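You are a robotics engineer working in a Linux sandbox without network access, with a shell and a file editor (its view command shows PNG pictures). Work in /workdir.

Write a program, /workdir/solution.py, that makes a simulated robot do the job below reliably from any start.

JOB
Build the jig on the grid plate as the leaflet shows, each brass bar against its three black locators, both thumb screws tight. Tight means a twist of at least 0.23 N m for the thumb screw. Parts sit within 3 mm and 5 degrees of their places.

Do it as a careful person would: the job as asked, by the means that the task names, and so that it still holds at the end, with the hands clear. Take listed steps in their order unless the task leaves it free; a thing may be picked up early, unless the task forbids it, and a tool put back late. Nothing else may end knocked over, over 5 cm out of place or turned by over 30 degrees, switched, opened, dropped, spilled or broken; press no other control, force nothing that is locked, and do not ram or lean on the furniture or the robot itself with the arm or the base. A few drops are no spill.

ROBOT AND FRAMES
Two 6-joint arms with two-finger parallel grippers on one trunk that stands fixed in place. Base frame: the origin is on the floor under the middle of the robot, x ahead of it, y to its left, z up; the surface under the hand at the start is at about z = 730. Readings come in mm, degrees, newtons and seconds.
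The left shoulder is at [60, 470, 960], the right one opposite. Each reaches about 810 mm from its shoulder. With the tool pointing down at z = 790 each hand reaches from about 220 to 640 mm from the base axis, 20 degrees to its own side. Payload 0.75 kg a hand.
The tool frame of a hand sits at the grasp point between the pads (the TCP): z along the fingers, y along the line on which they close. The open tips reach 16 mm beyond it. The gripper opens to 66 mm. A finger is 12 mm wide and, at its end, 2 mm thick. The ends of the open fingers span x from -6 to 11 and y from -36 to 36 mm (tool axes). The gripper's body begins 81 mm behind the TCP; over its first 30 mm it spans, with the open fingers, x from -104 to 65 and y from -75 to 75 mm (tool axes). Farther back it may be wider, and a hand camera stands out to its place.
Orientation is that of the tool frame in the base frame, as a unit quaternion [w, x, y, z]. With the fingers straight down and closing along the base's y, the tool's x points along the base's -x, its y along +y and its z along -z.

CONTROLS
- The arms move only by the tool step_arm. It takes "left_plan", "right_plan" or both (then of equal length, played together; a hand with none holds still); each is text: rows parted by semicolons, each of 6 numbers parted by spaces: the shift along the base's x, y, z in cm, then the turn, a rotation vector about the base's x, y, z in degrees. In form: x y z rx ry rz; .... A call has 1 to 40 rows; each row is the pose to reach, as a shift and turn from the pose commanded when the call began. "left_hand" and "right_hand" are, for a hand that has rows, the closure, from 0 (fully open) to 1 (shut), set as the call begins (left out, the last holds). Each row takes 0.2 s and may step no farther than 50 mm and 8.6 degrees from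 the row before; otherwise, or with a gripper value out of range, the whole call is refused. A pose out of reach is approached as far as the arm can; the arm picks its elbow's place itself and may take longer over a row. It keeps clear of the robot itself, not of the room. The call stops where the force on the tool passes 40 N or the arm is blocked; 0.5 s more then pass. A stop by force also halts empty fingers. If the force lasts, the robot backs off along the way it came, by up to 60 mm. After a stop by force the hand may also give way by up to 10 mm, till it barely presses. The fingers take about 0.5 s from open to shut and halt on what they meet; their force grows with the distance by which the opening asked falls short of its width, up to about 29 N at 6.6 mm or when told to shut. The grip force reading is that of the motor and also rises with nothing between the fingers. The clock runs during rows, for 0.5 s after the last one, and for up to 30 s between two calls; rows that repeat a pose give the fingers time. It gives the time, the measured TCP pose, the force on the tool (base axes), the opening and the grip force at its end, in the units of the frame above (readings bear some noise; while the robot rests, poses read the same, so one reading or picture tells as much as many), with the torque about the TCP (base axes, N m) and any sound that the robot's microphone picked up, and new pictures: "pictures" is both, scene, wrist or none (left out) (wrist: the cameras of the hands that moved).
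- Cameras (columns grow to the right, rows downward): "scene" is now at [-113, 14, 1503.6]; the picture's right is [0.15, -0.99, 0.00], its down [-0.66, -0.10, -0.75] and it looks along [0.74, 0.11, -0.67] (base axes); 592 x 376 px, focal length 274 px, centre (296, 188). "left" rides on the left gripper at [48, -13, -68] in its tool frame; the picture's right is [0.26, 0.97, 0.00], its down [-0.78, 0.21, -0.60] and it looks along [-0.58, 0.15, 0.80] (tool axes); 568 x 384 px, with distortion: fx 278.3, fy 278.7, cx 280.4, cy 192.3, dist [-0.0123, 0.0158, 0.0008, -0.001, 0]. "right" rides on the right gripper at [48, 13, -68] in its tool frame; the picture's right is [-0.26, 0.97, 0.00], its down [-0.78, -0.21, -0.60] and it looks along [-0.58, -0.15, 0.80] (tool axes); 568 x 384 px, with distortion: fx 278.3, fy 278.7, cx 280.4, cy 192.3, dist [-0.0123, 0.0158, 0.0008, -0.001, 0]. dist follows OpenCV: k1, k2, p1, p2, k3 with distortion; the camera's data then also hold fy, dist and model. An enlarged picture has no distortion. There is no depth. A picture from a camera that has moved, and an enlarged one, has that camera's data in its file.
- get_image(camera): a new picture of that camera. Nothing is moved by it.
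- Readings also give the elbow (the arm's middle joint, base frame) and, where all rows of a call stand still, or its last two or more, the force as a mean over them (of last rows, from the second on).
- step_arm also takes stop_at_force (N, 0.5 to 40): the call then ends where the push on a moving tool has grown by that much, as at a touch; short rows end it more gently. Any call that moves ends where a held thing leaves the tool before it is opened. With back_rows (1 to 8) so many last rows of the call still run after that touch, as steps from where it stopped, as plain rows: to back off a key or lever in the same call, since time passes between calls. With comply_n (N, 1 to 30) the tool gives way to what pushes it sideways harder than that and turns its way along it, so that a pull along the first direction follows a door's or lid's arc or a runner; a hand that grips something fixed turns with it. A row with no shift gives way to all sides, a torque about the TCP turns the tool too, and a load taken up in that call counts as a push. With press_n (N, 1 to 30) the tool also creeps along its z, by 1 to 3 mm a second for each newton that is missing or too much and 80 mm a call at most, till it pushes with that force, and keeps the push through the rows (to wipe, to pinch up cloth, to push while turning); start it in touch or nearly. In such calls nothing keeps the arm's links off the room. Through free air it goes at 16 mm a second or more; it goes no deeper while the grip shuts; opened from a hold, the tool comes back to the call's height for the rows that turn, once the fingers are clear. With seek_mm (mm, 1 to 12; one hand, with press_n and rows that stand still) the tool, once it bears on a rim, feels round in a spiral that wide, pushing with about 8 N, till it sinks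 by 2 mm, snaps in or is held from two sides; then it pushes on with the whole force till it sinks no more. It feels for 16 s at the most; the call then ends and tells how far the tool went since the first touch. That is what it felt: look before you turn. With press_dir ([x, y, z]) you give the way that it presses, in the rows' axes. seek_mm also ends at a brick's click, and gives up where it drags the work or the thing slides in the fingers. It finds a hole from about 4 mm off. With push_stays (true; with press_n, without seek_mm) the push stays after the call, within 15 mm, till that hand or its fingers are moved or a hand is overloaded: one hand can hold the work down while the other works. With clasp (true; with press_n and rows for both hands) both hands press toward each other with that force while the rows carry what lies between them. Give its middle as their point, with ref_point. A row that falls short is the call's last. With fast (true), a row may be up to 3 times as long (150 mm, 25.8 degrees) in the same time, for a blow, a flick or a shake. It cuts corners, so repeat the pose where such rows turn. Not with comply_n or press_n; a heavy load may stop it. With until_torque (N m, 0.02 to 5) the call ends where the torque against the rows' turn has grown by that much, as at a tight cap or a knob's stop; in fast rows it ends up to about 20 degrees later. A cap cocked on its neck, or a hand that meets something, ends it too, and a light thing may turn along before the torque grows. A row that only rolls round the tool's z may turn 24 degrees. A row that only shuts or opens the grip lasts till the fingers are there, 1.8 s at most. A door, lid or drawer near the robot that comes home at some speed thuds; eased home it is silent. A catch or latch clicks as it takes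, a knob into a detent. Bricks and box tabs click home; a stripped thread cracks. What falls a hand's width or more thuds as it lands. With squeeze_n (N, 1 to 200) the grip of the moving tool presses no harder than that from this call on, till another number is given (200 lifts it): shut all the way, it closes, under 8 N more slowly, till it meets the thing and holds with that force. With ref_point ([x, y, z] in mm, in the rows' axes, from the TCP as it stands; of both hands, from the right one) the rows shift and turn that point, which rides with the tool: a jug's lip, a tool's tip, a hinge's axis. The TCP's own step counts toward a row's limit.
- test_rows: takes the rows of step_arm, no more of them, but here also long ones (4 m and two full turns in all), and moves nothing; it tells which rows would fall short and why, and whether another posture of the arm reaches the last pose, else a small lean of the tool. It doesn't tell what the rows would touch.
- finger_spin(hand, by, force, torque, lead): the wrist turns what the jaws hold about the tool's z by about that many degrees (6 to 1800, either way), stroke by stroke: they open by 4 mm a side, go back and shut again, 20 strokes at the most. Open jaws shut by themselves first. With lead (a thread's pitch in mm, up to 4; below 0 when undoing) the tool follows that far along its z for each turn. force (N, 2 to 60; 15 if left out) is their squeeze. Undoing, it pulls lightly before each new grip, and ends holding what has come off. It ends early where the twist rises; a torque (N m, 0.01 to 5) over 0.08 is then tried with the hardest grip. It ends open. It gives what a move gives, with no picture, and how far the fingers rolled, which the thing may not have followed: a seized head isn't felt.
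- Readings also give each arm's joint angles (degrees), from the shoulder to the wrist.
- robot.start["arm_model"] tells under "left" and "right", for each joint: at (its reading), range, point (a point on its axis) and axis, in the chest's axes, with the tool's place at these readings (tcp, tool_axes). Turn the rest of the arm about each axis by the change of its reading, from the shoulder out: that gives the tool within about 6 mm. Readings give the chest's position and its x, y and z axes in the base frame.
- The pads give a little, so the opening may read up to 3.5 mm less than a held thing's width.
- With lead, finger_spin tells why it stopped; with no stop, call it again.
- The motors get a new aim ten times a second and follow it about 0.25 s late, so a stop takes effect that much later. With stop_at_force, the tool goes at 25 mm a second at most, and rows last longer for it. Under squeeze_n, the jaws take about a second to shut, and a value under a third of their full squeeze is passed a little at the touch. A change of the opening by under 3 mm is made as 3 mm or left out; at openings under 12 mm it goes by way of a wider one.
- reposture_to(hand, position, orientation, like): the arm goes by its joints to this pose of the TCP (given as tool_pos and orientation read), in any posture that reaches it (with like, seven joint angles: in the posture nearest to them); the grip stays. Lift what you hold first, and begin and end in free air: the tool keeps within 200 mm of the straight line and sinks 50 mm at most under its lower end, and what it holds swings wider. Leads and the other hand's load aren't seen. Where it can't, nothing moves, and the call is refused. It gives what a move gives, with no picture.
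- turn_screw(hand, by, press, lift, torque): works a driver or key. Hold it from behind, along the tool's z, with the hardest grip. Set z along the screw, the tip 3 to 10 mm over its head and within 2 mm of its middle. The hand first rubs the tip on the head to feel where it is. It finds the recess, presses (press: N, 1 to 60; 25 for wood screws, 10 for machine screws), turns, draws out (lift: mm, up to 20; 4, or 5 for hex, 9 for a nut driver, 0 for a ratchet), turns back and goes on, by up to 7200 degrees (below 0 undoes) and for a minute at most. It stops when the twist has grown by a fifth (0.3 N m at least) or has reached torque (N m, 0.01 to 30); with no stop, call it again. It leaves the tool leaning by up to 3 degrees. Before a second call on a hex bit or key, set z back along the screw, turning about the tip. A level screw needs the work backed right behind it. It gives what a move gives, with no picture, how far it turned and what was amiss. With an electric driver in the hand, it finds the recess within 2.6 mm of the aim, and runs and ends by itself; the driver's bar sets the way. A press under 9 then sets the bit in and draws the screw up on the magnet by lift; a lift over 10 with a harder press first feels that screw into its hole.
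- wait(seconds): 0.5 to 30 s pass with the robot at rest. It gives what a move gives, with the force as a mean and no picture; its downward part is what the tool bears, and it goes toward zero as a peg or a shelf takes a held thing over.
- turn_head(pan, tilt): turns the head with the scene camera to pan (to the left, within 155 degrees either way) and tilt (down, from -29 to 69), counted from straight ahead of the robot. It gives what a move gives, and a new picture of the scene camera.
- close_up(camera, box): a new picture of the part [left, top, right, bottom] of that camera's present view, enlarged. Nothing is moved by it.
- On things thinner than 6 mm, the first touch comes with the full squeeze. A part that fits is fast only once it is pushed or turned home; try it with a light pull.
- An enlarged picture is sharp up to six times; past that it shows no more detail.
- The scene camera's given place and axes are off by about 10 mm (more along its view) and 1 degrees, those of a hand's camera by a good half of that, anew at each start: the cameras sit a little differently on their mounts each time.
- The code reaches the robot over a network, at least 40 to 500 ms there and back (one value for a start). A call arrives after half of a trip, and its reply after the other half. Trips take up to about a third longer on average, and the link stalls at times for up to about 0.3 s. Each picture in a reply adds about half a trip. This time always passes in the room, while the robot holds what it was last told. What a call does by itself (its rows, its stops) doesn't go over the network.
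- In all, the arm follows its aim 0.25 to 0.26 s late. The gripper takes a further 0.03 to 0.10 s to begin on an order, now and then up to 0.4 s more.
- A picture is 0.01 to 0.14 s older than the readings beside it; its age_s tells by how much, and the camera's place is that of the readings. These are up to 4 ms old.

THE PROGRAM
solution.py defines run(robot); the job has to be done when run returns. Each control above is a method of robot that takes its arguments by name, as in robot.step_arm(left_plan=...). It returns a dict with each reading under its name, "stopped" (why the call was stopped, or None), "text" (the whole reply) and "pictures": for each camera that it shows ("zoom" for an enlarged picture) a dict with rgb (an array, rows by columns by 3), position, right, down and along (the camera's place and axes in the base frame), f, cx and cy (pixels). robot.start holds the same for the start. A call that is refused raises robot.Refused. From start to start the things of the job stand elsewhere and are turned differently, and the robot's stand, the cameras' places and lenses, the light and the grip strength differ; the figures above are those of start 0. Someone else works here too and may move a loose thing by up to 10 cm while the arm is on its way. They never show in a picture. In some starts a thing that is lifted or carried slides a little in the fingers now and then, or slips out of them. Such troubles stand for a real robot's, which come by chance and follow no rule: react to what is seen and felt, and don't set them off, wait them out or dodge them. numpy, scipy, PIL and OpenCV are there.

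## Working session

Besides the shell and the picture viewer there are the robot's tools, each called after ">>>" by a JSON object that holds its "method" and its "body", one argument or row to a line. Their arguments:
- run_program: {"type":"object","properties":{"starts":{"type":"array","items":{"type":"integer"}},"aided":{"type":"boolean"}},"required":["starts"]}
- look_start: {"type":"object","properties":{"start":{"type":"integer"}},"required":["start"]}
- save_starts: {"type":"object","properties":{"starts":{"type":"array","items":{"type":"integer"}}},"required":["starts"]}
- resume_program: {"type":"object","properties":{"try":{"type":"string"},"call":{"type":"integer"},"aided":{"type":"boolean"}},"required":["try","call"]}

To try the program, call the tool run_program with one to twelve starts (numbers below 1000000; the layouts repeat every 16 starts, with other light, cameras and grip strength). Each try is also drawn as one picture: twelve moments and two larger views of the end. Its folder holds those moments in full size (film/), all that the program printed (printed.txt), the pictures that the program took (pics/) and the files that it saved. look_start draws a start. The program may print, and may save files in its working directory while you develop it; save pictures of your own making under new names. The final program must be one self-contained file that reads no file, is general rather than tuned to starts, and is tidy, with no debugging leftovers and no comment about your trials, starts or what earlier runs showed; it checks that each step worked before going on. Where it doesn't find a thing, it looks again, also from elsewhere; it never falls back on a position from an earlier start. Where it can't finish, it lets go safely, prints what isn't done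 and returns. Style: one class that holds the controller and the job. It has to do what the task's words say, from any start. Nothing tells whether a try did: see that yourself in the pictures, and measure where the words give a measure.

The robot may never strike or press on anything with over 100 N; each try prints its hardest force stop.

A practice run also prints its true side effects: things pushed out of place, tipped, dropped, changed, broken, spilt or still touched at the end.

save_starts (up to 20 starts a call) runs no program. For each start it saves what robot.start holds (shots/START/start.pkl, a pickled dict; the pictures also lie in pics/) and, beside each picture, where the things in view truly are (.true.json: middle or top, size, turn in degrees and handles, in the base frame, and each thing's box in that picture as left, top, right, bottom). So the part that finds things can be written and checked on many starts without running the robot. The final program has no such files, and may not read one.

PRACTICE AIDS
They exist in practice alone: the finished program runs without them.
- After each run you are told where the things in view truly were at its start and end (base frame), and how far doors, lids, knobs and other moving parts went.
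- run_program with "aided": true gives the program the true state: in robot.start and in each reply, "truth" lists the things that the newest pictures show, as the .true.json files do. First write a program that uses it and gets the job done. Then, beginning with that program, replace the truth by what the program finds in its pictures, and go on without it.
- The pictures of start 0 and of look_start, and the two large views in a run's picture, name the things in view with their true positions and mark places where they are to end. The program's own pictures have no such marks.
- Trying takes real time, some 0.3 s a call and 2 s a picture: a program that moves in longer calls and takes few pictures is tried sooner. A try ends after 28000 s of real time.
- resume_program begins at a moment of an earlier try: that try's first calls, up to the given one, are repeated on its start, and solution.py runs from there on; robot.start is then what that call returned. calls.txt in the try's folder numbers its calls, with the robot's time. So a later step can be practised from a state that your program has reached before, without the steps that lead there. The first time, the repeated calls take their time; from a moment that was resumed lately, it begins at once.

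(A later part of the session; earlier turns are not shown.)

```bash
cd /workdir; cat src/a_geometry.py src/b_shapes.py
```

```text
"""Builds the two-station jig on the grid plate.

Lengths are in mm, angles in radians. The world frame is the plate's: origin in the middle of its
top, x away from the red stripe, y to the left. Poses are 4 x 4 matrices.
"""
from functools import cache
from types import SimpleNamespace as Record

import cv2
import numpy as np
from scipy.ndimage import gaussian_filter1d
from scipy.optimize import least_squares
from scipy.sparse.csgraph import dijkstra
from scipy.spatial import ConvexHull, cKDTree
from scipy.spatial.transform import Rotation

DEG = np.pi / 180
X, Y, Z = np.eye(3)


# ---------------------------------------------------------------- poses

def spin(axis, angle):
    """Rotation matrices about a coordinate axis (0, 1 or 2)."""
    matrix = np.zeros(np.shape(angle) + (3, 3))
    i, j = (axis + 1) % 3, (axis + 2) % 3
    matrix[..., axis, axis] = 1
    matrix[..., i, i] = matrix[..., j, j] = np.cos(angle)
    matrix[..., j, i] = np.sin(angle)
    matrix[..., i, j] = -np.sin(angle)
    return matrix


def frame(rotation=np.eye(3), origin=(0, 0, 0)):
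    pose = np.zeros(np.broadcast_shapes(np.shape(rotation)[:-2], np.shape(origin)[:-1]) + (4, 4))
    pose[..., :3, :3], pose[..., :3, 3], pose[..., 3, 3] = rotation, origin, 1
    return pose


def inverse(pose):
    back = np.swapaxes(pose[..., :3, :3], -1, -2)
    return frame(back, -(back @ pose[..., :3, 3:])[..., 0])


def carry(pose, points):
    """Points (n x 3) taken along by a pose, or by each of many poses."""
    return np.asarray(points) @ np.swapaxes(pose[..., :3, :3], -1, -2) + pose[..., None, :3, 3]


def shifted(pose, offset):
    return frame(pose[..., :3, :3], pose[..., :3, 3] + offset)


def nudged(pose, twist):
    """The pose shifted by twist[:3] and turned about its own origin by twist[3:]."""
    return frame(Rotation.from_rotvec(twist[3:]).as_matrix() @ pose[:3, :3], pose[:3, 3] + twist[:3])


def twist_to(goal, pose):
    turn = Rotation.from_matrix(goal[:3, :3] @ pose[:3, :3].T).as_rotvec()
    return np.r_[goal[:3, 3] - pose[:3, 3], turn]


def length(vector):
    return np.linalg.norm(vector, axis=-1)


def unit(vector):
    return vector / (length(vector)[..., None] + 1e-12)


def heading(vector):
    return np.arctan2(vector[..., 1], vector[..., 0])


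def wrap(angle, period=2 * np.pi):
    return (angle + period / 2) % period - period / 2


def ramp(value, low, high):
    return np.clip((value - low) / (high - low), 0, 1)


def pointing(position, azimuth, tilt):
    """Tool pose with level jaws, the fingers leaning by tilt from straight down toward azimuth."""
    return frame(spin(2, azimuth) @ spin(1, np.pi - tilt), position)


def mesh(*ranges):
    return [axis.ravel() for axis in np.meshgrid(*ranges, indexing="ij")]


# ---------------------------------------------------------------- the arms

UPPER_ARM, FOREARM, HAND = np.array([59.55, 0, 300]), 300.0, 199.7
ELBOW_STRAIGHT = np.arctan2(UPPER_ARM[0], UPPER_ARM[2])
JOINT_LOW = np.array([-120, -98, 21, -174, 6, -174]) * DEG
JOINT_HIGH = np.array([120, 72, 150, 174, 122, 174]) * DEG
READ_JOINTS = [0, 1, 3, 4, 5, 6]


def links(sign, q):
    """Turn of the shoulder, upper arm, forearm, rolled forearm and hand."""
    q = np.moveaxis(q, -1, 0)
    waist = spin(2, sign * q[0])
    forearm = waist @ spin(1, q[1] + q[2] - np.pi / 2)
    rolled = forearm @ spin(0, sign * q[3])
    hand = rolled @ spin(1, q[4]) @ spin(0, sign * q[5]) @ spin(1, np.pi / 2)
    return waist, waist @ spin(1, q[1]), forearm, rolled, hand


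def forward(sign, q):
    """Tool pose relative to the shoulder; sign is -1 for the left arm and 1 for the right."""
    _, upper, forearm, _, hand = links(sign, q)
    return frame(hand, upper @ UPPER_ARM + forearm[..., 0] * FOREARM + hand[..., 2] * HAND)


def jacobian(sign, q):
    waist, upper, forearm, rolled, hand = links(sign, q)
    axes = np.array([sign * Z, waist[:, 1], waist[:, 1], sign * forearm[:, 0], rolled[:, 1], sign * hand[:, 2]])
    from_wrist = hand[:, 2] * HAND
    from_elbow = from_wrist + forearm[:, 0] * FOREARM
    levers = [from_elbow + upper @ UPPER_ARM] * 2 + [from_elbow] + [from_wrist] * 3
    return np.vstack([np.cross(axes, levers).T, axes.T])


def backward(sign, pose):
    """Joint angles for tool poses relative to the shoulder, with the elbow up and the wrist pitch positive."""
    wrist = pose[..., :3, 3] - HAND * pose[..., :3, 2]
    upper = length(UPPER_ARM)
    bend = np.arccos(np.clip((length(wrist) ** 2 - upper ** 2 - FOREARM ** 2) / (2 * upper * FOREARM), -1, 1))
    slope = np.arctan2(length(wrist[..., :2]), wrist[..., 2])
    lift = slope - np.arctan2(FOREARM * np.sin(bend), upper + FOREARM * np.cos(bend)) - ELBOW_STRAIGHT
    elbow = bend + ELBOW_STRAIGHT
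    rest = (spin(1, np.pi / 2 - lift - elbow) @ spin(2, -heading(wrist)) @ pose[..., :3, :3]
            @ spin(1, -np.pi / 2))
    roll = np.arctan2(rest[..., 1, 0], -rest[..., 2, 0])
    pitch = np.arccos(np.clip(rest[..., 0, 0], -1, 1))
    turn = np.arctan2(rest[..., 0, 1], rest[..., 0, 2])
    return np.stack([sign * heading(wrist), lift, elbow, sign * roll, pitch, sign * turn], -1)


def sag_and_friction(sign, q):
    """How far each joint's aim must lead it: against gravity, and against friction on top of that."""
    _, upper, forearm, _, hand = links(sign, q)
    out = spin(2, sign * q[0])[:, 0] / 1000
    levers = np.array([upper @ UPPER_ARM, forearm[:, 0] * FOREARM, hand[:, 2] * HAND]) @ out
    on_shoulder, on_elbow = levers @ [1, 0.55, 0.15], levers @ [0, 1, 0.3]
    on_wrist = jacobian(sign, q)[2, 3:5] / 1000
    sag = [0, -0.055 - 3.217 * on_shoulder, 0.087 - 2.16 * on_elbow, 4 * on_wrist[0], 1.6 * on_wrist[1], 0]
    friction = [0.31, 0.155 + 1.6 * abs(on_shoulder), 0.43, 0.22, 0.08, 0.4]
    return np.array(sag) * DEG, np.array(friction) * DEG


# ---------------------------------------------------------------- shapes

def solid(points, colour, rough=None, skin=None):
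    """A convex piece: its corners, bounding planes, points spread over its surface and a ball round it."""
    points = np.array(points, float)
    planes = np.unique(ConvexHull(points if rough is None else rough).equations.round(4) + 0.0, axis=0)
    middle = (points.min(0) + points.max(0)) / 2
    return Record(points=points, planes=planes, colour=colour, skin=skin, middle=middle,
                  radius=length(points - middle).max(), hides=True)


def rings(profile, count):
    angle = np.arange(count) * 2 * np.pi / count
    return np.vstack([np.c_[r * np.cos(angle), r * np.sin(angle), np.full(count, z)] for z, r in profile])


def spread(low, high, pitch):
    return np.linspace(low, high, 2 + int(abs(high - low) / pitch))


def cylinder(diameter, low, high, colour, foot=0.3, top=1.2):
    r = diameter / 2
    skin = np.vstack([rings([(z, r) for z in spread(low, high, 6)], 14), rings([(low, r / 2), (high, r / 2)], 5)])
    return solid(rings([(low, r - foot), (low + foot, r), (high - top, r), (high, r - top)], 48), colour,
                 rings([(low, r), (high, r)], 18), skin)


def sphere(diameter, height, colour):
    def points(count):
        angle = np.linspace(0.15, np.pi - 0.15, count // 2)
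        return rings(np.c_[height + np.cos(angle) * diameter / 2, np.sin(angle) * diameter / 2], count)
    return solid(points(32), colour, points(12), points(10))


def shell(x, y, z, pitch):
    """Points on the faces of a box."""
    points = np.transpose(mesh(*(spread(*span, pitch) for span in (x, y, z))))
    return points[((points == points.min(0)) | (points == points.max(0))).any(1)]


def box(x, y, z, colour, pitch=None):
    return solid(np.transpose(mesh(x, y, z)), colour, skin=pitch and shell(x, y, z, pitch))


def peg(diameter, height, colour, *extra):
    return [cylinder(diameter, 0, height, colour), cylinder(9.8, -PIN, 0.4, "steel", 1.0, 0.1), *extra]


def part_kind(name, count, pieces, width, is_round=True):
    """A kind of part. The jaws take its first piece, of that width; the ends of that piece are drawn too."""
    body, skin = pieces[0], np.vstack([piece.skin for piece in pieces])
    low, high = body.skin[:, 2].min(), body.skin[:, 2].max()
    ends = [body.points[abs(body.points[:, 2] - end) < 1.6] for end in (low, high)]
    ends = [Record(points=end, colour=body.colour, hides=False) for end in ends]
    volumes = [ConvexHull(piece.points).volume for piece in pieces]
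    return Record(name=name, count=count, pieces=pieces, drawn=pieces + ends, width=width, is_round=is_round,
                  skin=skin, low=low, high=high, foot=skin[:, 2].min(), middle=body.middle, colour=body.colour,
                  radius=length(skin - body.middle).max(),
                  balance=np.average([piece.middle for piece in pieces], 0, volumes))


PIN = 12.0
STRAP_CORNERS = [(x * end, y, z) for end in (-1, 1) for y in (-12, 12) for x, z in ((40, 0), (40, 7.5), (30, 12))]
BAR = part_kind("brass bar", 2, [box((-50, 50), (-16, 16), (0, 16), "brass", 7)], 32, False)
STRAP = part_kind("strap", 2, [solid(STRAP_CORNERS, "orange", skin=shell((-40, 40), (-12, 12), (0, 12), 7))],
                  24, False)
PAD = part_kind("pad", 4, peg(22, 12, "blue"), 22)
POST = part_kind("heel post", 2, peg(20, 28, "green"), 20)
RED_PIN = part_kind("red pin", 1, peg(18, 40, "red"), 18)
BALL = part_kind("datum ball", 1, peg(20, 14, "brass", cylinder(7.5, 13.6, 22, "steel", 0.1, 0.1),
                                      sphere(16, 28, "steel")), 20)
LOCATOR = part_kind("locator", 6, peg(28, 26, "black"), 28)
SCREW = part_kind("thumb screw", 2, [cylinder(30.2, 6, 20, "steel", 0.7, 1.5), cylinder(7.5, -46, 0.4, "steel", 0.8, 0.1),
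                                     cylinder(16, 0, 6.4, "steel", 0.3, 0.1)], 30)
KINDS = [BAR, STRAP, PAD, POST, RED_PIN, BALL, LOCATOR, SCREW]

TABLE_TOP, BOARD_TOP, RACK_TOP, BLOCK_TOP = -32.0, -20.0, -6.0, 11.0
FIXTURES = [box((-400, 420), (-700, 700), (-90, TABLE_TOP), "table"),
            box((-99, 221), (-400, 400), (-60, BOARD_TOP), "wood"),
            box((-85, 85), (-145, 145), (-60, 0), "grey"),
            box((228, 330), (-230, 230), (-60, 300), "leaflet")]
for _side in (-1, 1):
    FIXTURES += [box((-81, -41), (170 * _side, 390 * _side), (-60, RACK_TOP), "white"),
                 box((-19, 21), (170 * _side, 330 * _side), (-60, RACK_TOP), "white"),
                 box((-19, 21), (350 * _side, 390 * _side), (-60, BLOCK_TOP), "white"),
                 box((-93, -66), (126 * _side, 153 * _side), (-60, -12), "black"),
                 box((66, 93), (126 * _side, 153 * _side), (-60, -12), "black")]
STRIPE = box((-87, -72), (-112, 112), (-16, 1), "red")
PLATE_HOLES = np.transpose(mesh(np.arange(-2, 3) * 30.0, np.arange(-4, 5) * 30.0, [0]))
RACK_HOLES = np.array([(x, y * side, RACK_TOP) for side in (-1, 1) for x, count in ((-61, 4), (1, 3))
                       for y in 190 + 60 * np.arange(count)])
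BLOCK_HOLES = np.array([(1, 370 * side, BLOCK_TOP) for side in (-1, 1)])
HOLES = np.vstack([PLATE_HOLES, RACK_HOLES])
ORIGIN = np.eye(4)

# Sections of a finger: z in the tool frame, its span along x, and along y from the jaw's place outward.
FINGER = [(16, (-1.7, 8.2), (0.1, 1.6)), (-12, (-11.6, 13.8), (2.9, 14.1)), (-30, (-18, 18), (4.7, 22)),
          (-81, (-32, 30), (4.7, 40))]
KNUCKLE = [(-27, (8, 24), (2, 30)), (-48, (8, 31), (2, 32))]


def finger_pieces(opening, sections=FINGER):
    return [solid([(x, side * (opening / 2 + y), z) for z, xs, ys in pair for x in xs for y in ys], "finger")
            for pair in zip(sections, sections[1:]) for side in (-1, 1)]


HAND_BODY = np.vstack([shell((-22, 22), (-75, 75), (-105, -81), 16), shell((-32, 32), (-40, 40), (-200, -81), 24),
                       shell((-104, -40), (-24, 24), (-145, -101), 16),
                       carry(frame(spin(1, -36 * DEG), (54, 0, -77)), shell((-12, 12), (-28, 28), (-13, 11), 10))])


def finger_points(opening):
    """Points on the faces of both fingers."""
    points = []
    for sections, pitch in ((FINGER[:2], 5), (FINGER[1:], 12), (KNUCKLE, 12)):
        table = np.array([(z, *xs, *ys) for z, xs, ys in sections])[::-1]
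        for z in spread(table[0, 0], table[-1, 0], pitch):
            x0, x1, y0, y1 = (np.interp(z, table[:, 0], column) for column in table.T[1:])
            points.append(np.transpose(mesh([x0, (x0 + x1) / 2, x1], [y0 + opening / 2, y1 + opening / 2], [z])))
    return np.vstack([np.vstack(points), np.vstack(points) * [1, -1, 1]])


def distance(points, bodies, far=30.0):
    """From each point to the nearest of the bodies (pieces and pose), at most far; below 0 inside."""
    flat = points.reshape(-1, 3)
    nearest, low, high = np.full(len(flat), far), flat.min(0) - far, flat.max(0) + far
    for pieces, pose in bodies:
        for piece in pieces:
            corners = carry(pose, piece.points)
            first, last = corners.min(0), corners.max(0)
            if (first < high).all() and (last > low).all():
                near = np.flatnonzero(flat[:, 2] < last[2] + far)
                for axis in (0, 1):
                    near = near[abs(2 * flat[near, axis] - first[axis] - last[axis]) < last[axis] - first[axis] + 2 * far]
                planes = piece.planes @ inverse(pose)
                gaps = (planes[:, :3] @ flat[near].T + planes[:, 3:]).max(0)
                nearest[near] = np.minimum(nearest[near], gaps)
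    return nearest.reshape(points.shape[:-1])


def cast(eye, ways, pieces, pose, grow=0.0):
    """How far rays from the eye go till they meet a piece, which one (-1 for none) and its normal there."""
    start, ways = (eye - pose[:3, 3]) @ pose[:3, :3], ways @ pose[:3, :3]
    depth, which, normals = np.full(len(ways), np.inf), np.full(len(ways), -1), np.zeros(ways.shape)
    for index, piece in enumerate(pieces):
        toward = piece.middle - start
        near = np.flatnonzero(toward @ toward - (ways @ toward) ** 2 < (piece.radius + 2 * grow + 0.1) ** 2)
        rate = piece.planes[:, :3] @ ways[near].T + 1e-12
        reach = (grow - piece.planes[:, :3] @ start - piece.planes[:, 3])[:, None] / rate
        entries = np.where(rate < 0, reach, 0)
        enter, leave = entries.max(0), np.where(rate > 0, reach, np.inf).min(0)
        hit = (enter < leave) & (enter < depth[near])
        depth[near[hit]], which[near[hit]] = enter[hit], index
        normals[near[hit]] = piece.planes[entries[:, hit].argmax(0), :3]
    return depth, which, normals @ pose[:3, :3].T


def hidden(eye, points, bodies, grow=0.0):
    """Which points the bodies, grown by some millimetres, hide from the eye."""
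    covered, ways, span = np.zeros(len(points), bool), unit(points - eye), length(points - eye)
    for pieces, pose in bodies:
        covered |= cast(eye, ways, pieces, pose, grow)[0] < span - 0.7 - 2 * grow
    return covered
```

```bash
cd /workdir; cat src/c_vision.py src/d_finder.py
```

```text
# ---------------------------------------------------------------- pictures

def camera_pose(picture):
    left, _, right = np.linalg.svd(np.transpose([picture[axis] for axis in ("right", "down", "along")]))
    return frame(left @ right, picture["position"])


def make_view(picture, pose, white=np.ones(3)):
    """A picture without lens distortion, scaled so that the plate's grey is 1, and its camera."""
    rgb, f, centre = picture["rgb"], picture["f"], np.array([picture["cx"], picture["cy"]])
    if picture.get("dist") is not None and np.any(picture["dist"]):
        ideal, real = (np.array([[f, 0, centre[0]], [0, fy, centre[1]], [0, 0, 1]]) for fy in (f, picture["fy"]))
        rgb = cv2.undistort(rgb, real, np.asarray(picture["dist"], float), None, ideal)
    return Record(rgb=(rgb / white).astype(np.float32), f=f, centre=centre, pose=pose, blockers=[])


def project(view, points):
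    local = (points - view.pose[:3, 3]) @ view.pose[:3, :3]
    return local[..., :2] / np.maximum(local[..., 2:], 5) * view.f + view.centre


def rays(view, pixels):
    flat = (np.asarray(pixels) - view.centre) / view.f
    return unit(np.concatenate([flat, np.ones_like(flat[..., :1])], -1)) @ view.pose[:3, :3].T


def on_level(view, pixels, z):
    ray = rays(view, pixels)
    return view.pose[:3, 3] + ray * ((z - view.pose[2, 3]) / ray[..., 2])[..., None]


def in_picture(view, pixels, margin):
    return ((pixels > margin) & (pixels < np.array(view.rgb.shape[1::-1]) - 1 - margin)).all(-1)


def sample(image, pixels):
    grid = pixels.reshape(len(pixels), -1, 2).astype(np.float32)
    values = cv2.remap(image, grid, None, cv2.INTER_LINEAR, borderMode=cv2.BORDER_REPLICATE)
    return values.reshape(pixels.shape[:-1] + image.shape[2:])


def hole_blobs(view):
    """Middles of the dark round spots on a bright ground."""
    grey = cv2.GaussianBlur(view.rgb.mean(2), (0, 0), 0.6)
    ground = cv2.morphologyEx(grey, cv2.MORPH_CLOSE, np.ones((35, 35), np.uint8))
    ratio = grey / (ground + 1e-3)
    _, labels, stats, _ = cv2.connectedComponentsWithStats((ratio < 0.58).astype(np.uint8))
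    bright, found = 0.35 * np.percentile(ground, 98), []
    for label, (x, y, w, h, area) in enumerate(stats):
        if not 6 <= area <= 900 or not in_picture(view, np.array([[x, y], [x + w, y + h]]), 2).all():
            continue
        window = np.s_[y - 2:y + h + 2, x - 2:x + w + 2]
        spot = cv2.dilate((labels[window] == label).astype(np.uint8), np.ones((3, 3)))
        m = cv2.moments((ramp(ratio[window], 0.85, 0.55) * spot).astype(np.float32))
        spread = np.sqrt(max(m["mu20"] * m["mu02"] - m["mu11"] ** 2, 1e-9)) / m["m00"]
        if ground[window].mean() > bright and m["m00"] > 0.85 * 4 * np.pi * spread:
            found.append((x - 2 + m["m10"] / m["m00"], y - 2 + m["m01"] / m["m00"]))
    return np.reshape(found, (-1, 2))


def match_holes(view, blobs, holes, pose, gates):
    """Moves the camera till the holes lie on the blobs: its pose and the pairs of indices."""
    tree, trial = cKDTree(blobs), Record(**{**vars(view), "pose": pose})
    lens = np.array([[view.f, 0, view.centre[0]], [0, view.f, view.centre[1]], [0, 0, 1]])
    for gate in gates:
        gap, nearest = tree.query(project(trial, holes))
        used = np.flatnonzero(gap < gate)
        if len(used) < 6:
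            return pose, used[:0], used[:0]
        back = inverse(trial.pose)
        turn, shift = cv2.solvePnPRefineLM(holes[used], blobs[nearest[used]], lens, None,
                                           cv2.Rodrigues(back[:3, :3])[0], back[:3, 3:].copy())
        trial.pose = inverse(frame(cv2.Rodrigues(turn)[0], shift.ravel()))
    return trial.pose, used, nearest[used]


def locate_grid(view, height):
    """The camera's pose over the plate, given its rough pose over a level plate at that height."""
    blobs = hole_blobs(view)
    if len(blobs) < 20:
        return None
    spots = on_level(view, blobs, height)
    tree, best = cKDTree(spots), (0, None)
    for middle in spots:
        ways = spots[abs(length(spots - middle) - 60) < 5] - middle
        for way in ways:
            plate = frame(spin(2, heading(way)), middle)
            stripe = sample(view.rgb, project(view, carry(plate, np.transpose(mesh([-78], range(-90, 91, 20), [0])))))
            score = np.sum(tree.query(carry(plate, PLATE_HOLES))[0] < 6) + 5 * likeness(stripe, "red").mean()
            best = max(best, (score, plate), key=lambda pair: pair[0])
    if best[0] < 30:
        return None
    pose = match_holes(view, blobs, PLATE_HOLES, inverse(best[1]) @ view.pose, (8, 5, 3, 2))[0]
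    pose, used, _ = match_holes(view, blobs, HOLES, pose, (6, 4, 2, 1.5))
    return pose if len(used) >= 28 else None


def search_holes(view, blobs):
    """The camera pose, some degrees from the view's, that best explains which holes are seen."""
    eye, tree, trials = view.pose[:3, 3], cKDTree(blobs), []
    toward, seen = unit(PLATE_HOLES - eye), rays(view, blobs)
    for ray in seen[np.argsort(length(blobs - np.median(blobs, 0)))[:6]]:
        for hole in toward[toward @ ray > np.cos(14 * DEG)]:
            for roll in np.arange(-12, 13, 3) * DEG:
                turn = Rotation.from_rotvec(hole * roll) * Rotation.from_rotvec(np.cross(ray, hole))
                pose = nudged(view.pose, np.r_[0, 0, 0, turn.as_rotvec()])
                gaps = tree.query(project(Record(**{**vars(view), "pose": pose}), PLATE_HOLES))[0]
                trials.append((np.exp(-gaps ** 2 / 30).sum(), pose))
    best = (-np.inf, view.pose)
    for _, pose in sorted(trials, key=lambda trial: -trial[0])[:50]:
        pose = match_holes(view, blobs, PLATE_HOLES, pose, (7, 5, 4, 3, 2))[0]
        pixels = project(Record(**{**vars(view), "pose": pose}), HOLES)
        met = tree.query(pixels)[0] < 2
        blank = in_picture(view, pixels, 6) & (sample(view.rgb, pixels).mean(1) > 0.4 * np.percentile(view.rgb, 95))
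        score = met.sum() - np.sum(blank & ~met) - length(pose[:3, 3] - eye) / 15
        best = max(best, (score, pose), key=lambda pair: pair[0])
    return best[1]


def outline(view, pieces, pose):
    """Points on the visible outline of each piece, with their outward normals in the picture."""
    eye, found = view.pose[:3, 3], []
    for index, piece in enumerate(pieces):
        corners = carry(pose, piece.points)
        pixels = project(view, corners)
        hull = cv2.convexHull(pixels.astype(np.float32), returnPoints=False)[:, 0]
        sides = pixels[np.roll(hull, -1)] - pixels[hull]
        way = np.r_[0, np.cumsum(length(sides))]
        marks = np.arange(0.5, way[-1], max(2.0, way[-1] / 90))
        side = np.searchsorted(way, marks) - 1
        share = ((marks - way[side]) / (way[side + 1] - way[side]))[:, None]
        points = corners[hull[side]] * (1 - share) + corners[np.roll(hull, -1)[side]] * share
        normals = unit(sides[side]) @ [[0, -1], [1, 0]]
        shown = in_picture(view, project(view, points), 5)
        shown &= ~hidden(eye, points, [([other for other in pieces if other is not piece and other.hides], pose)])
        found.append((points[shown], normals[shown], np.full(shown.sum(), index)))
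    points, normals, owner = (np.concatenate(column) for column in zip(*found))
    shown = ~hidden(eye, points, view.blockers, 0.4)
    return points[shown], normals[shown], owner[shown]


def find_edges(view, pixels, normals, colours, reach):
    """Along each normal, the offset of the likeliest edge of a thing of that colour, and its weight."""
    steps = np.arange(-reach - 4, reach + 4.1, 0.5)
    lines = pixels[:, None] + steps[:, None] * normals[:, None]
    across = normals[:, None] @ [[0, 1], [-1, 0]]
    profile = sum(sample(view.rgb, lines + k * across) for k in (-1, 0, 1)) / 3
    slope = length(gaussian_filter1d(profile, 1.6, axis=1, order=1))
    contrast = slope / np.sqrt(profile.mean(2) + 0.1)
    member = np.zeros_like(slope)
    for colour in set(colours):
        member[colours == colour] = likeness(profile[colours == colour], colour)
    inside, outside = np.roll(member, 4, 1), np.roll(member, -4, 1)
    weight = ramp(contrast, 0.004, 0.012) * contrast / (contrast + 0.015) * (0.1 + 0.9 * inside) * (1 - 0.5 * outside)
    before, after = np.roll(slope, 1, 1), np.roll(slope, -1, 1)
    weight *= (slope >= before) & (slope > after) & (abs(steps) <= reach)
    rows, best = np.arange(len(pixels)), np.argmax(weight / (1 + (2 * steps / reach) ** 2), 1)
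    fine = 0.25 * (after - before)[rows, best] / np.maximum((2 * slope - before - after)[rows, best], 1e-9)
    return steps[best] + np.clip(fine, -0.25, 0.25), weight[rows, best]


def fit_shape(pieces, pose, views, prior, reaches=(8, 5, 3, 2)):
    """Moves the pieces till their outlines lie on the edges in the views.

    Each view brings its blockers; prior(pose) gives further residuals in units of their spread.
    Returns the pose and how well its outline is borne out, from 0 to 1.
    """
    colours, support = np.array([piece.colour for piece in pieces]), 0.0
    for reach in reaches:
        rows, offsets, weights = [], [], []
        for view in views:
            points, normals, owner = outline(view, pieces, pose)
            if len(points) > 5:
                pixels = project(view, points)
                offset, weight = find_edges(view, pixels, normals, colours[owner], reach)
                pull = np.transpose([((project(view, points + 0.1 * axis) - pixels) * normals).sum(1) * 10
                                     for axis in (X, Y, Z)])
                rows.append(np.c_[pull, np.cross(points - pose[:3, 3], pull)])
                offsets.append(offset)
                weights.append(weight)
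        if not rows:
            return pose, 0.0
        rows, offsets, weights = map(np.concatenate, (rows, offsets, weights))
        strain = prior(pose)
        sizes = np.array([0.1] * 3 + [0.003] * 3)
        bend = np.transpose([(prior(nudged(pose, step)) - strain) / step.sum() for step in np.diag(sizes)])
        damping = np.diag([1 / 15] * 3 + [1 / 0.3] * 3) ** 2
        step = np.zeros(6)
        for spread in np.geomspace(reach, reach / 5, 4):
            trust = weights / (1 + ((offsets - rows @ step) / spread) ** 2) ** 2 / max(reach / 2, 1) ** 2
            step = np.linalg.solve(rows.T @ (trust[:, None] * rows) + bend.T @ bend + damping,
                                   rows.T @ (trust * offsets) - bend.T @ strain)
        pose = nudged(pose, step)
        support = np.mean(np.minimum(2.5 * weights, 1) * np.exp(-(offsets - rows @ step) ** 2))
    return pose, support


def hue_saturation_value(rgb):
    red, green, blue = np.moveaxis(rgb, -1, 0)
    value = np.maximum(np.maximum(red, green), blue)
    hue = np.arctan2(np.sqrt(3) * (green - blue), 2 * red - green - blue) / DEG
    return hue, (value - np.minimum(np.minimum(red, green), blue)) / (value + 0.04), value


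# Middle and half width of the hue, and the saturation below which it counts for nothing.
PAINTS = {"blue": (223, 12, 0.45), "green": (131, 28, 0.25), "red": (0, 9, 0.42), "orange": (23, 8, 0.56),
          "brass": (44, 9, 0.5)}


def likeness(rgb, colour):
    """From 0 to 1, how far these pixels have that colour."""
    hue, saturation, value = hue_saturation_value(rgb)
    if colour == "finger":
        return ramp(value, 0.7, 0.5)
    if colour == "black":
        return ramp(value, 0.62, 0.5) * ramp(saturation * (value + 0.04), 0.1, 0.06)
    if colour == "steel":
        return ramp(saturation, 0.25, 0.16) * ramp(value, 0.25, 0.42)
    middle, width, least = PAINTS[colour]
    return ramp(abs(wrap(hue - middle, 360)), width + 5, width) * ramp(saturation, least, least + 0.12)


# ---------------------------------------------------------------- finding parts

def crop(view, point, reach):
    """The part of the view within reach of a point, at about a pixel to the millimetre."""
    sharp = view.f / max((point - view.pose[:3, 3]) @ view.pose[:3, 2], 40)
    scale = min(1.0, 1.1 / sharp)
    half = int(reach * sharp * scale)
    centre = (view.centre - np.round(project(view, point))) * scale + half
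    rgb = view.rgb if scale > 0.7 else cv2.GaussianBlur(view.rgb, (0, 0), 0.4 / scale)
    rgb = cv2.warpAffine(rgb, np.c_[scale * np.eye(2), centre - scale * view.centre], (2 * half, 2 * half))
    return Record(rgb=rgb, f=view.f * scale, centre=centre, pose=view.pose, blockers=view.blockers)


def weigh_colours(view, colours):
    """Gives the view, for each colour, how far each pixel speaks for (1) or against (-1) a part of it."""
    shape, eye = view.rgb.shape[:2], view.pose[:3, 3]
    view.ways = rays(view, np.dstack(np.meshgrid(range(shape[1]), range(shape[0]))))
    ways = view.ways.reshape(-1, 3)
    depth, which, normals = cast(eye, ways, FIXTURES, ORIGIN)
    spots = eye + ways * np.minimum(depth, 3000)[:, None]
    ground = np.array([piece.colour for piece in FIXTURES] + ["none"])[which]
    level = normals[:, 2] > 0.5
    value, expected = view.rgb.max(2).ravel(), np.zeros(len(ways), np.float32)
    for face in [(ground == name) & (level == top) for name in ("grey", "white") for top in (False, True)]:
        expected[face] = np.percentile(value[face], 60) if face.any() else 0
    to_hole = cKDTree(np.vstack([HOLES, BLOCK_HOLES])).query(spots, distance_upper_bound=12)[0]
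    marks = {"black": (ground == "black") | (to_hole < 6), "steel": (ground == "black") | (to_hole < 6),
             "red": distance(spots, [([STRIPE], ORIGIN)], 1.0) < 0,
             "blue": (ground == "grey") & (to_hole < 9.5), "brass": (ground == "grey") & (to_hole < 9.5)}
    blind = (value == 0) | (ground == "leaflet") | (ground == "none") | (abs(spots[:, :2]) > [240, 560]).any(1)
    for pieces, pose in view.blockers:
        if pieces is not FIXTURES:
            reach = cast(eye, ways, pieces, pose, 1.0)[0]
            blind |= (reach < depth) & (pieces[0].colour == "finger")
            depth = np.minimum(depth, reach)
    view.depth, view.evidence = depth.reshape(shape), {}
    smooth, patch = cv2.GaussianBlur(view.rgb, (0, 0), 0.6), np.ones((5, 5), np.uint8)
    painted = np.max([likeness(smooth, colour) for colour in PAINTS], 0)
    for colour in colours:
        evidence = likeness(smooth, colour)
        against = (1 - 0.6 * painted) * np.where(ground == "white", 0.6, 1).reshape(shape)
        if colour == "steel":
            expected = expected.reshape(shape)
            low, high = cv2.erode(expected, patch), cv2.dilate(expected, patch)
            plain = np.where(high == 0, 0, ramp(value.reshape(shape) / (low + 1e-3), 0.7, 0.88))
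            shady = (high > 0) & (low < 0.8 * high) | (high > 0) & ~level.reshape(shape)
            against *= np.where(shady, 1 - 0.85 * evidence, 1)
            evidence = evidence * (1 - plain) * ~shady
        evidence = evidence - (1 - evidence) * against
        marked = cv2.dilate(marks.get(colour, blind).reshape(shape).astype(np.uint8), patch[:3, :3]) > 0
        view.evidence[colour] = np.where(blind.reshape(shape) | marked & (evidence > -0.5), 0, evidence).astype(np.float32)
    return view


def attitudes(kind):
    """Turns in which a part may rest, each with a name and how unlikely it is."""
    if not kind.is_round:
        level = [(spin(2, yaw), "level", 0.0) for yaw in np.arange(0, 180, 7.5) * DEG]
        rolled = [(spin(2, yaw) @ spin(0, roll * DEG), "askew", 0.12) for yaw in np.arange(0, 180, 15) * DEG
                  for roll in (-30, 30, 90, -90)]
        return level + rolled
    slopes = [(77, 0.0), (90, 0.0), (104, 0.04), (62, 0.04), (40, 0.08)] if kind is SCREW else [
        (90, 0.02), (112, 0.03), (70, 0.05), (16, 0.05), (42, 0.1)]
    askew = [(spin(2, yaw) @ spin(1, slope * DEG), "askew", cost) for slope, cost in slopes
             for yaw in np.arange(0, 360, 12 if kind is SCREW else 20 if slope > 20 else 45) * DEG]
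    return [(np.eye(3), "level", 0.0), (spin(0, np.pi), "inverted", 0.02)] + askew


def stamp_search(kind, view, pixel, depth, slack):
    """Lays the part's outline in each attitude over the evidence near a pixel; best fits first."""
    eye, found = view.pose[:3, 3], []
    middle = eye + rays(view, pixel) * depth
    half = int(kind.radius * view.f / ((middle - eye) @ view.pose[:3, 2]) * 1.15) + 4
    size = (2 * (half + slack) + 1,) * 2
    move = np.c_[np.eye(2), half + slack - np.asarray(pixel, float)]
    colours = {piece.colour for piece in kind.pieces}
    patches = {colour: cv2.warpAffine(view.evidence[colour], move, size) for colour in colours}
    for turn, stance, cost in attitudes(kind):
        pose = frame(turn, middle - turn @ kind.middle)
        stamps = {colour: np.zeros((2 * half + 1,) * 2, np.float32) for colour in colours}
        for piece in sorted(kind.pieces, key=lambda piece: -length(carry(pose, [piece.middle])[0] - eye)):
            hull = cv2.convexHull(((project(view, carry(pose, piece.points)) - pixel + half) * 16).astype(np.int32))
            for colour in colours:
                cv2.fillConvexPoly(stamps[colour], hull, float(colour == piece.colour), shift=4)
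        stamps[kind.colour] -= 0.25 * (cv2.dilate(stamps[kind.colour], np.ones((7, 7))) - stamps[kind.colour])
        score = sum(cv2.matchTemplate(patches[colour] + (colour != kind.colour) * np.float32(0.4),
                                      stamps[colour], cv2.TM_CCORR) for colour in colours)
        _, best, _, place = cv2.minMaxLoc(score)
        found.append((best * (1 - cost), turn, stance, cost, pixel + np.array(place) - slack))
    return sorted(found, key=lambda entry: -entry[0])


def lay_down(kind, turn, view, pixel, supports):
    """The pose in which the part, brought down along the pixel's ray, first touches a support."""
    ray = rays(view, pixel)
    heights = np.arange(75, TABLE_TOP, -1.5)
    middles = view.pose[:3, 3] + ray * ((heights - view.pose[2, 3]) / min(ray[2], -0.1))[:, None]
    poses = frame(turn, middles - turn @ kind.middle)
    gaps = distance(carry(poses, kind.skin[::2]), supports, 2.0).min(1)
    free = np.flatnonzero(gaps[:np.argmax(np.r_[gaps < -3.5, True])] > -0.7)
    return poses[free[-1] if len(free) else 0]


def rest_gaps(kind, pose, stance, supports):
    """How far the part is from resting; one that is askew needs its body and both sides of its weight held up."""
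    points = carry(pose, kind.skin)
    gaps = distance(points, supports, 12.0)
    if stance != "askew":
        return gaps.min(keepdims=True)
    side = (points - carry(pose, [kind.balance])) @ unit(pose[:3, 2] * [1, 1, 0])
    return np.array([gaps[:len(kind.pieces[0].skin)].min(), (gaps + np.maximum(side, 0)).min(),
                     (gaps + np.maximum(-side, 0)).min()])


def stance_prior(kind, start, stance, supports):
    """What is known of a resting part, as residuals for fit_shape."""
    def prior(pose):
        lean = (pose[:3, 2] - start[:3, 2]) / (25 * DEG if stance == "askew" else 0.5 * DEG)
        if stance == "seated":
            return np.r_[lean, (pose[:3, 3] - start[:3, 3]) / 1.0]
        return np.r_[lean, rest_gaps(kind, pose, stance, supports)]
    return prior


def coverage(kind, pose, view):
    """The evidence under the part and the area that it shows (square mm), how well its shading fits, and where."""
    pixels = project(view, carry(pose, kind.skin))
    low, high = np.maximum(pixels.min(0) - 4, 0).astype(int), np.maximum(pixels.max(0) + 6, 1).astype(int)
    window = np.s_[low[1]:high[1], low[0]:high[0]]
    shape = view.depth[window].shape
    if min(shape) < 3:
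        return Record(total=0.0, area=1.0, shading=0.0, window=window, mask=np.zeros(shape, bool))
    depth, which, normals = cast(view.pose[:3, 3], view.ways[window].reshape(-1, 3), kind.pieces, pose)
    which = np.where(depth.reshape(shape) < view.depth[window] + 1.5, which.reshape(shape), -1)
    total = sum((view.evidence[piece.colour][window][which == index] + 0.3 * (piece.colour != kind.colour)).sum()
                for index, piece in enumerate(kind.pieces))
    rim = (cv2.dilate((which >= 0).astype(np.uint8), np.ones((7, 7))) > 0) & (which < 0)
    total -= 0.5 * np.maximum(view.evidence[kind.colour][window][rim], 0).sum()
    core = cv2.erode((which == 0).astype(np.uint8), np.ones((4, 4))) > 0
    shading = 0.0
    if core.sum() > 20:
        light, upward = np.log(view.rgb[window][core].sum(1) + 0.1), normals[core.ravel(), 2]
        shading = np.cov(light, upward)[0, 1] / np.hypot(light.std(), 0.03) / np.hypot(upward.std(), 0.05)
    pixel_area = ((pose[:3, 3] - view.pose[:3, 3]) @ view.pose[:3, 2] / view.f) ** 2
    return Record(total=total * pixel_area, area=max(np.sum(which >= 0), 1) * pixel_area, shading=shading,
                  window=window, mask=which >= 0)


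def locate(kind, view, coarse, pixel, supports, slack=14, guesses=()):
    """The part that best explains the evidence near a pixel of the coarse view, fitted to the sharp one."""
    depth = length(on_level(coarse, pixel, -10) - coarse.pose[:3, 3])
    if guesses:
        depth = length(carry(guesses[0].pose, [kind.middle])[0] - coarse.pose[:3, 3])
    stamps, starts = stamp_search(kind, coarse, pixel, depth, slack), []
    for score, turn, stance, cost, place in stamps:
        fresh = all(turn[:, 2] @ pose[:3, 2] < 0.978 or stance != other for pose, other, _ in starts)
        if fresh and score >= stamps[0][0] - 0.45 * abs(stamps[0][0]) and (len(starts) < 9 or stance != "askew"):
            starts.append((lay_down(kind, turn, coarse, place, supports), stance, cost))
    if kind.is_round:
        holes = BLOCK_HOLES + [0, 0, 15] if kind is SCREW else HOLES
        misses = length(project(coarse, holes + kind.middle) - stamps[0][4])
        starts += [(frame(origin=hole), "seated", -0.03) for hole in holes[misses < 7]]
    starts += [(guess.pose, guess.stance, guess.cost) for guess in guesses]
    scale, found = max(1.0, 0.6 * view.f / coarse.f), []
    for start, stance, cost in starts:
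        pose, support = fit_shape(kind.drawn, start, [view], stance_prior(kind, start, stance, supports),
                                  (5 * scale, 3 * scale, 2 * scale, 2))
        seen, loose = coverage(kind, pose, coarse), length(rest_gaps(kind, pose, stance, supports)) * (stance != "seated")
        score = max(seen.total, 1) * (0.6 + support) * (1 - cost) * (1 + 0.3 * seen.shading) / (1 + (loose / 5) ** 2)
        found.append(Record(kind=kind, pose=pose, stance=stance, cost=cost, support=support,
                            fill=seen.total / seen.area, area=seen.area, shading=seen.shading, score=score))
    return sorted(found, key=lambda part: -part.score)


def take_out(part, view):
    """Removes a part that has been found from the view's evidence."""
    seen = coverage(part.kind, part.pose, view)
    if seen.mask.any():
        mask = cv2.dilate(seen.mask.astype(np.uint8), np.ones((4, 4))) > 0
        for colour, evidence in view.evidence.items():
            evidence[seen.window][mask] = -0.3 if colour == part.kind.colour else -0.05


def find_parts(view, wanted, known, supports):
    """Looks all over the view for so many parts of each kind, besides the known ones."""
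    weigh_colours(view, {piece.colour for kind, _ in wanted for piece in kind.pieces})
    found = []
    for part in known:
        take_out(part, view)
    for kind, count in wanted:
        size = int(0.8 * kind.width * view.f / length(view.pose[:3, 3])) | 1
        tried, hits = np.ones(view.depth.shape, np.float32), []
        for _ in range(count + 4):
            paint = np.maximum(view.evidence[kind.colour], 0)
            strength = (cv2.blur(paint, (size, size)) - 0.7 * cv2.blur(paint, (4 * size + 1,) * 2)) * tried
            _, peak, _, pixel = cv2.minMaxLoc(strength)
            if peak < 0.15 or sum(part.fill > 0.55 for part in hits) >= count:
                break
            part = locate(kind, view, view, np.array(pixel), supports, int(kind.radius * 0.6) + 4)[0]
            cv2.circle(tried, pixel, size // 2, 0, -1)
            if part.fill > 0.2 and part.support > 0.35:
                hits.append(part)
                take_out(part, view)
        found += sorted(hits, key=lambda part: -part.score)[:count]
    return found
```

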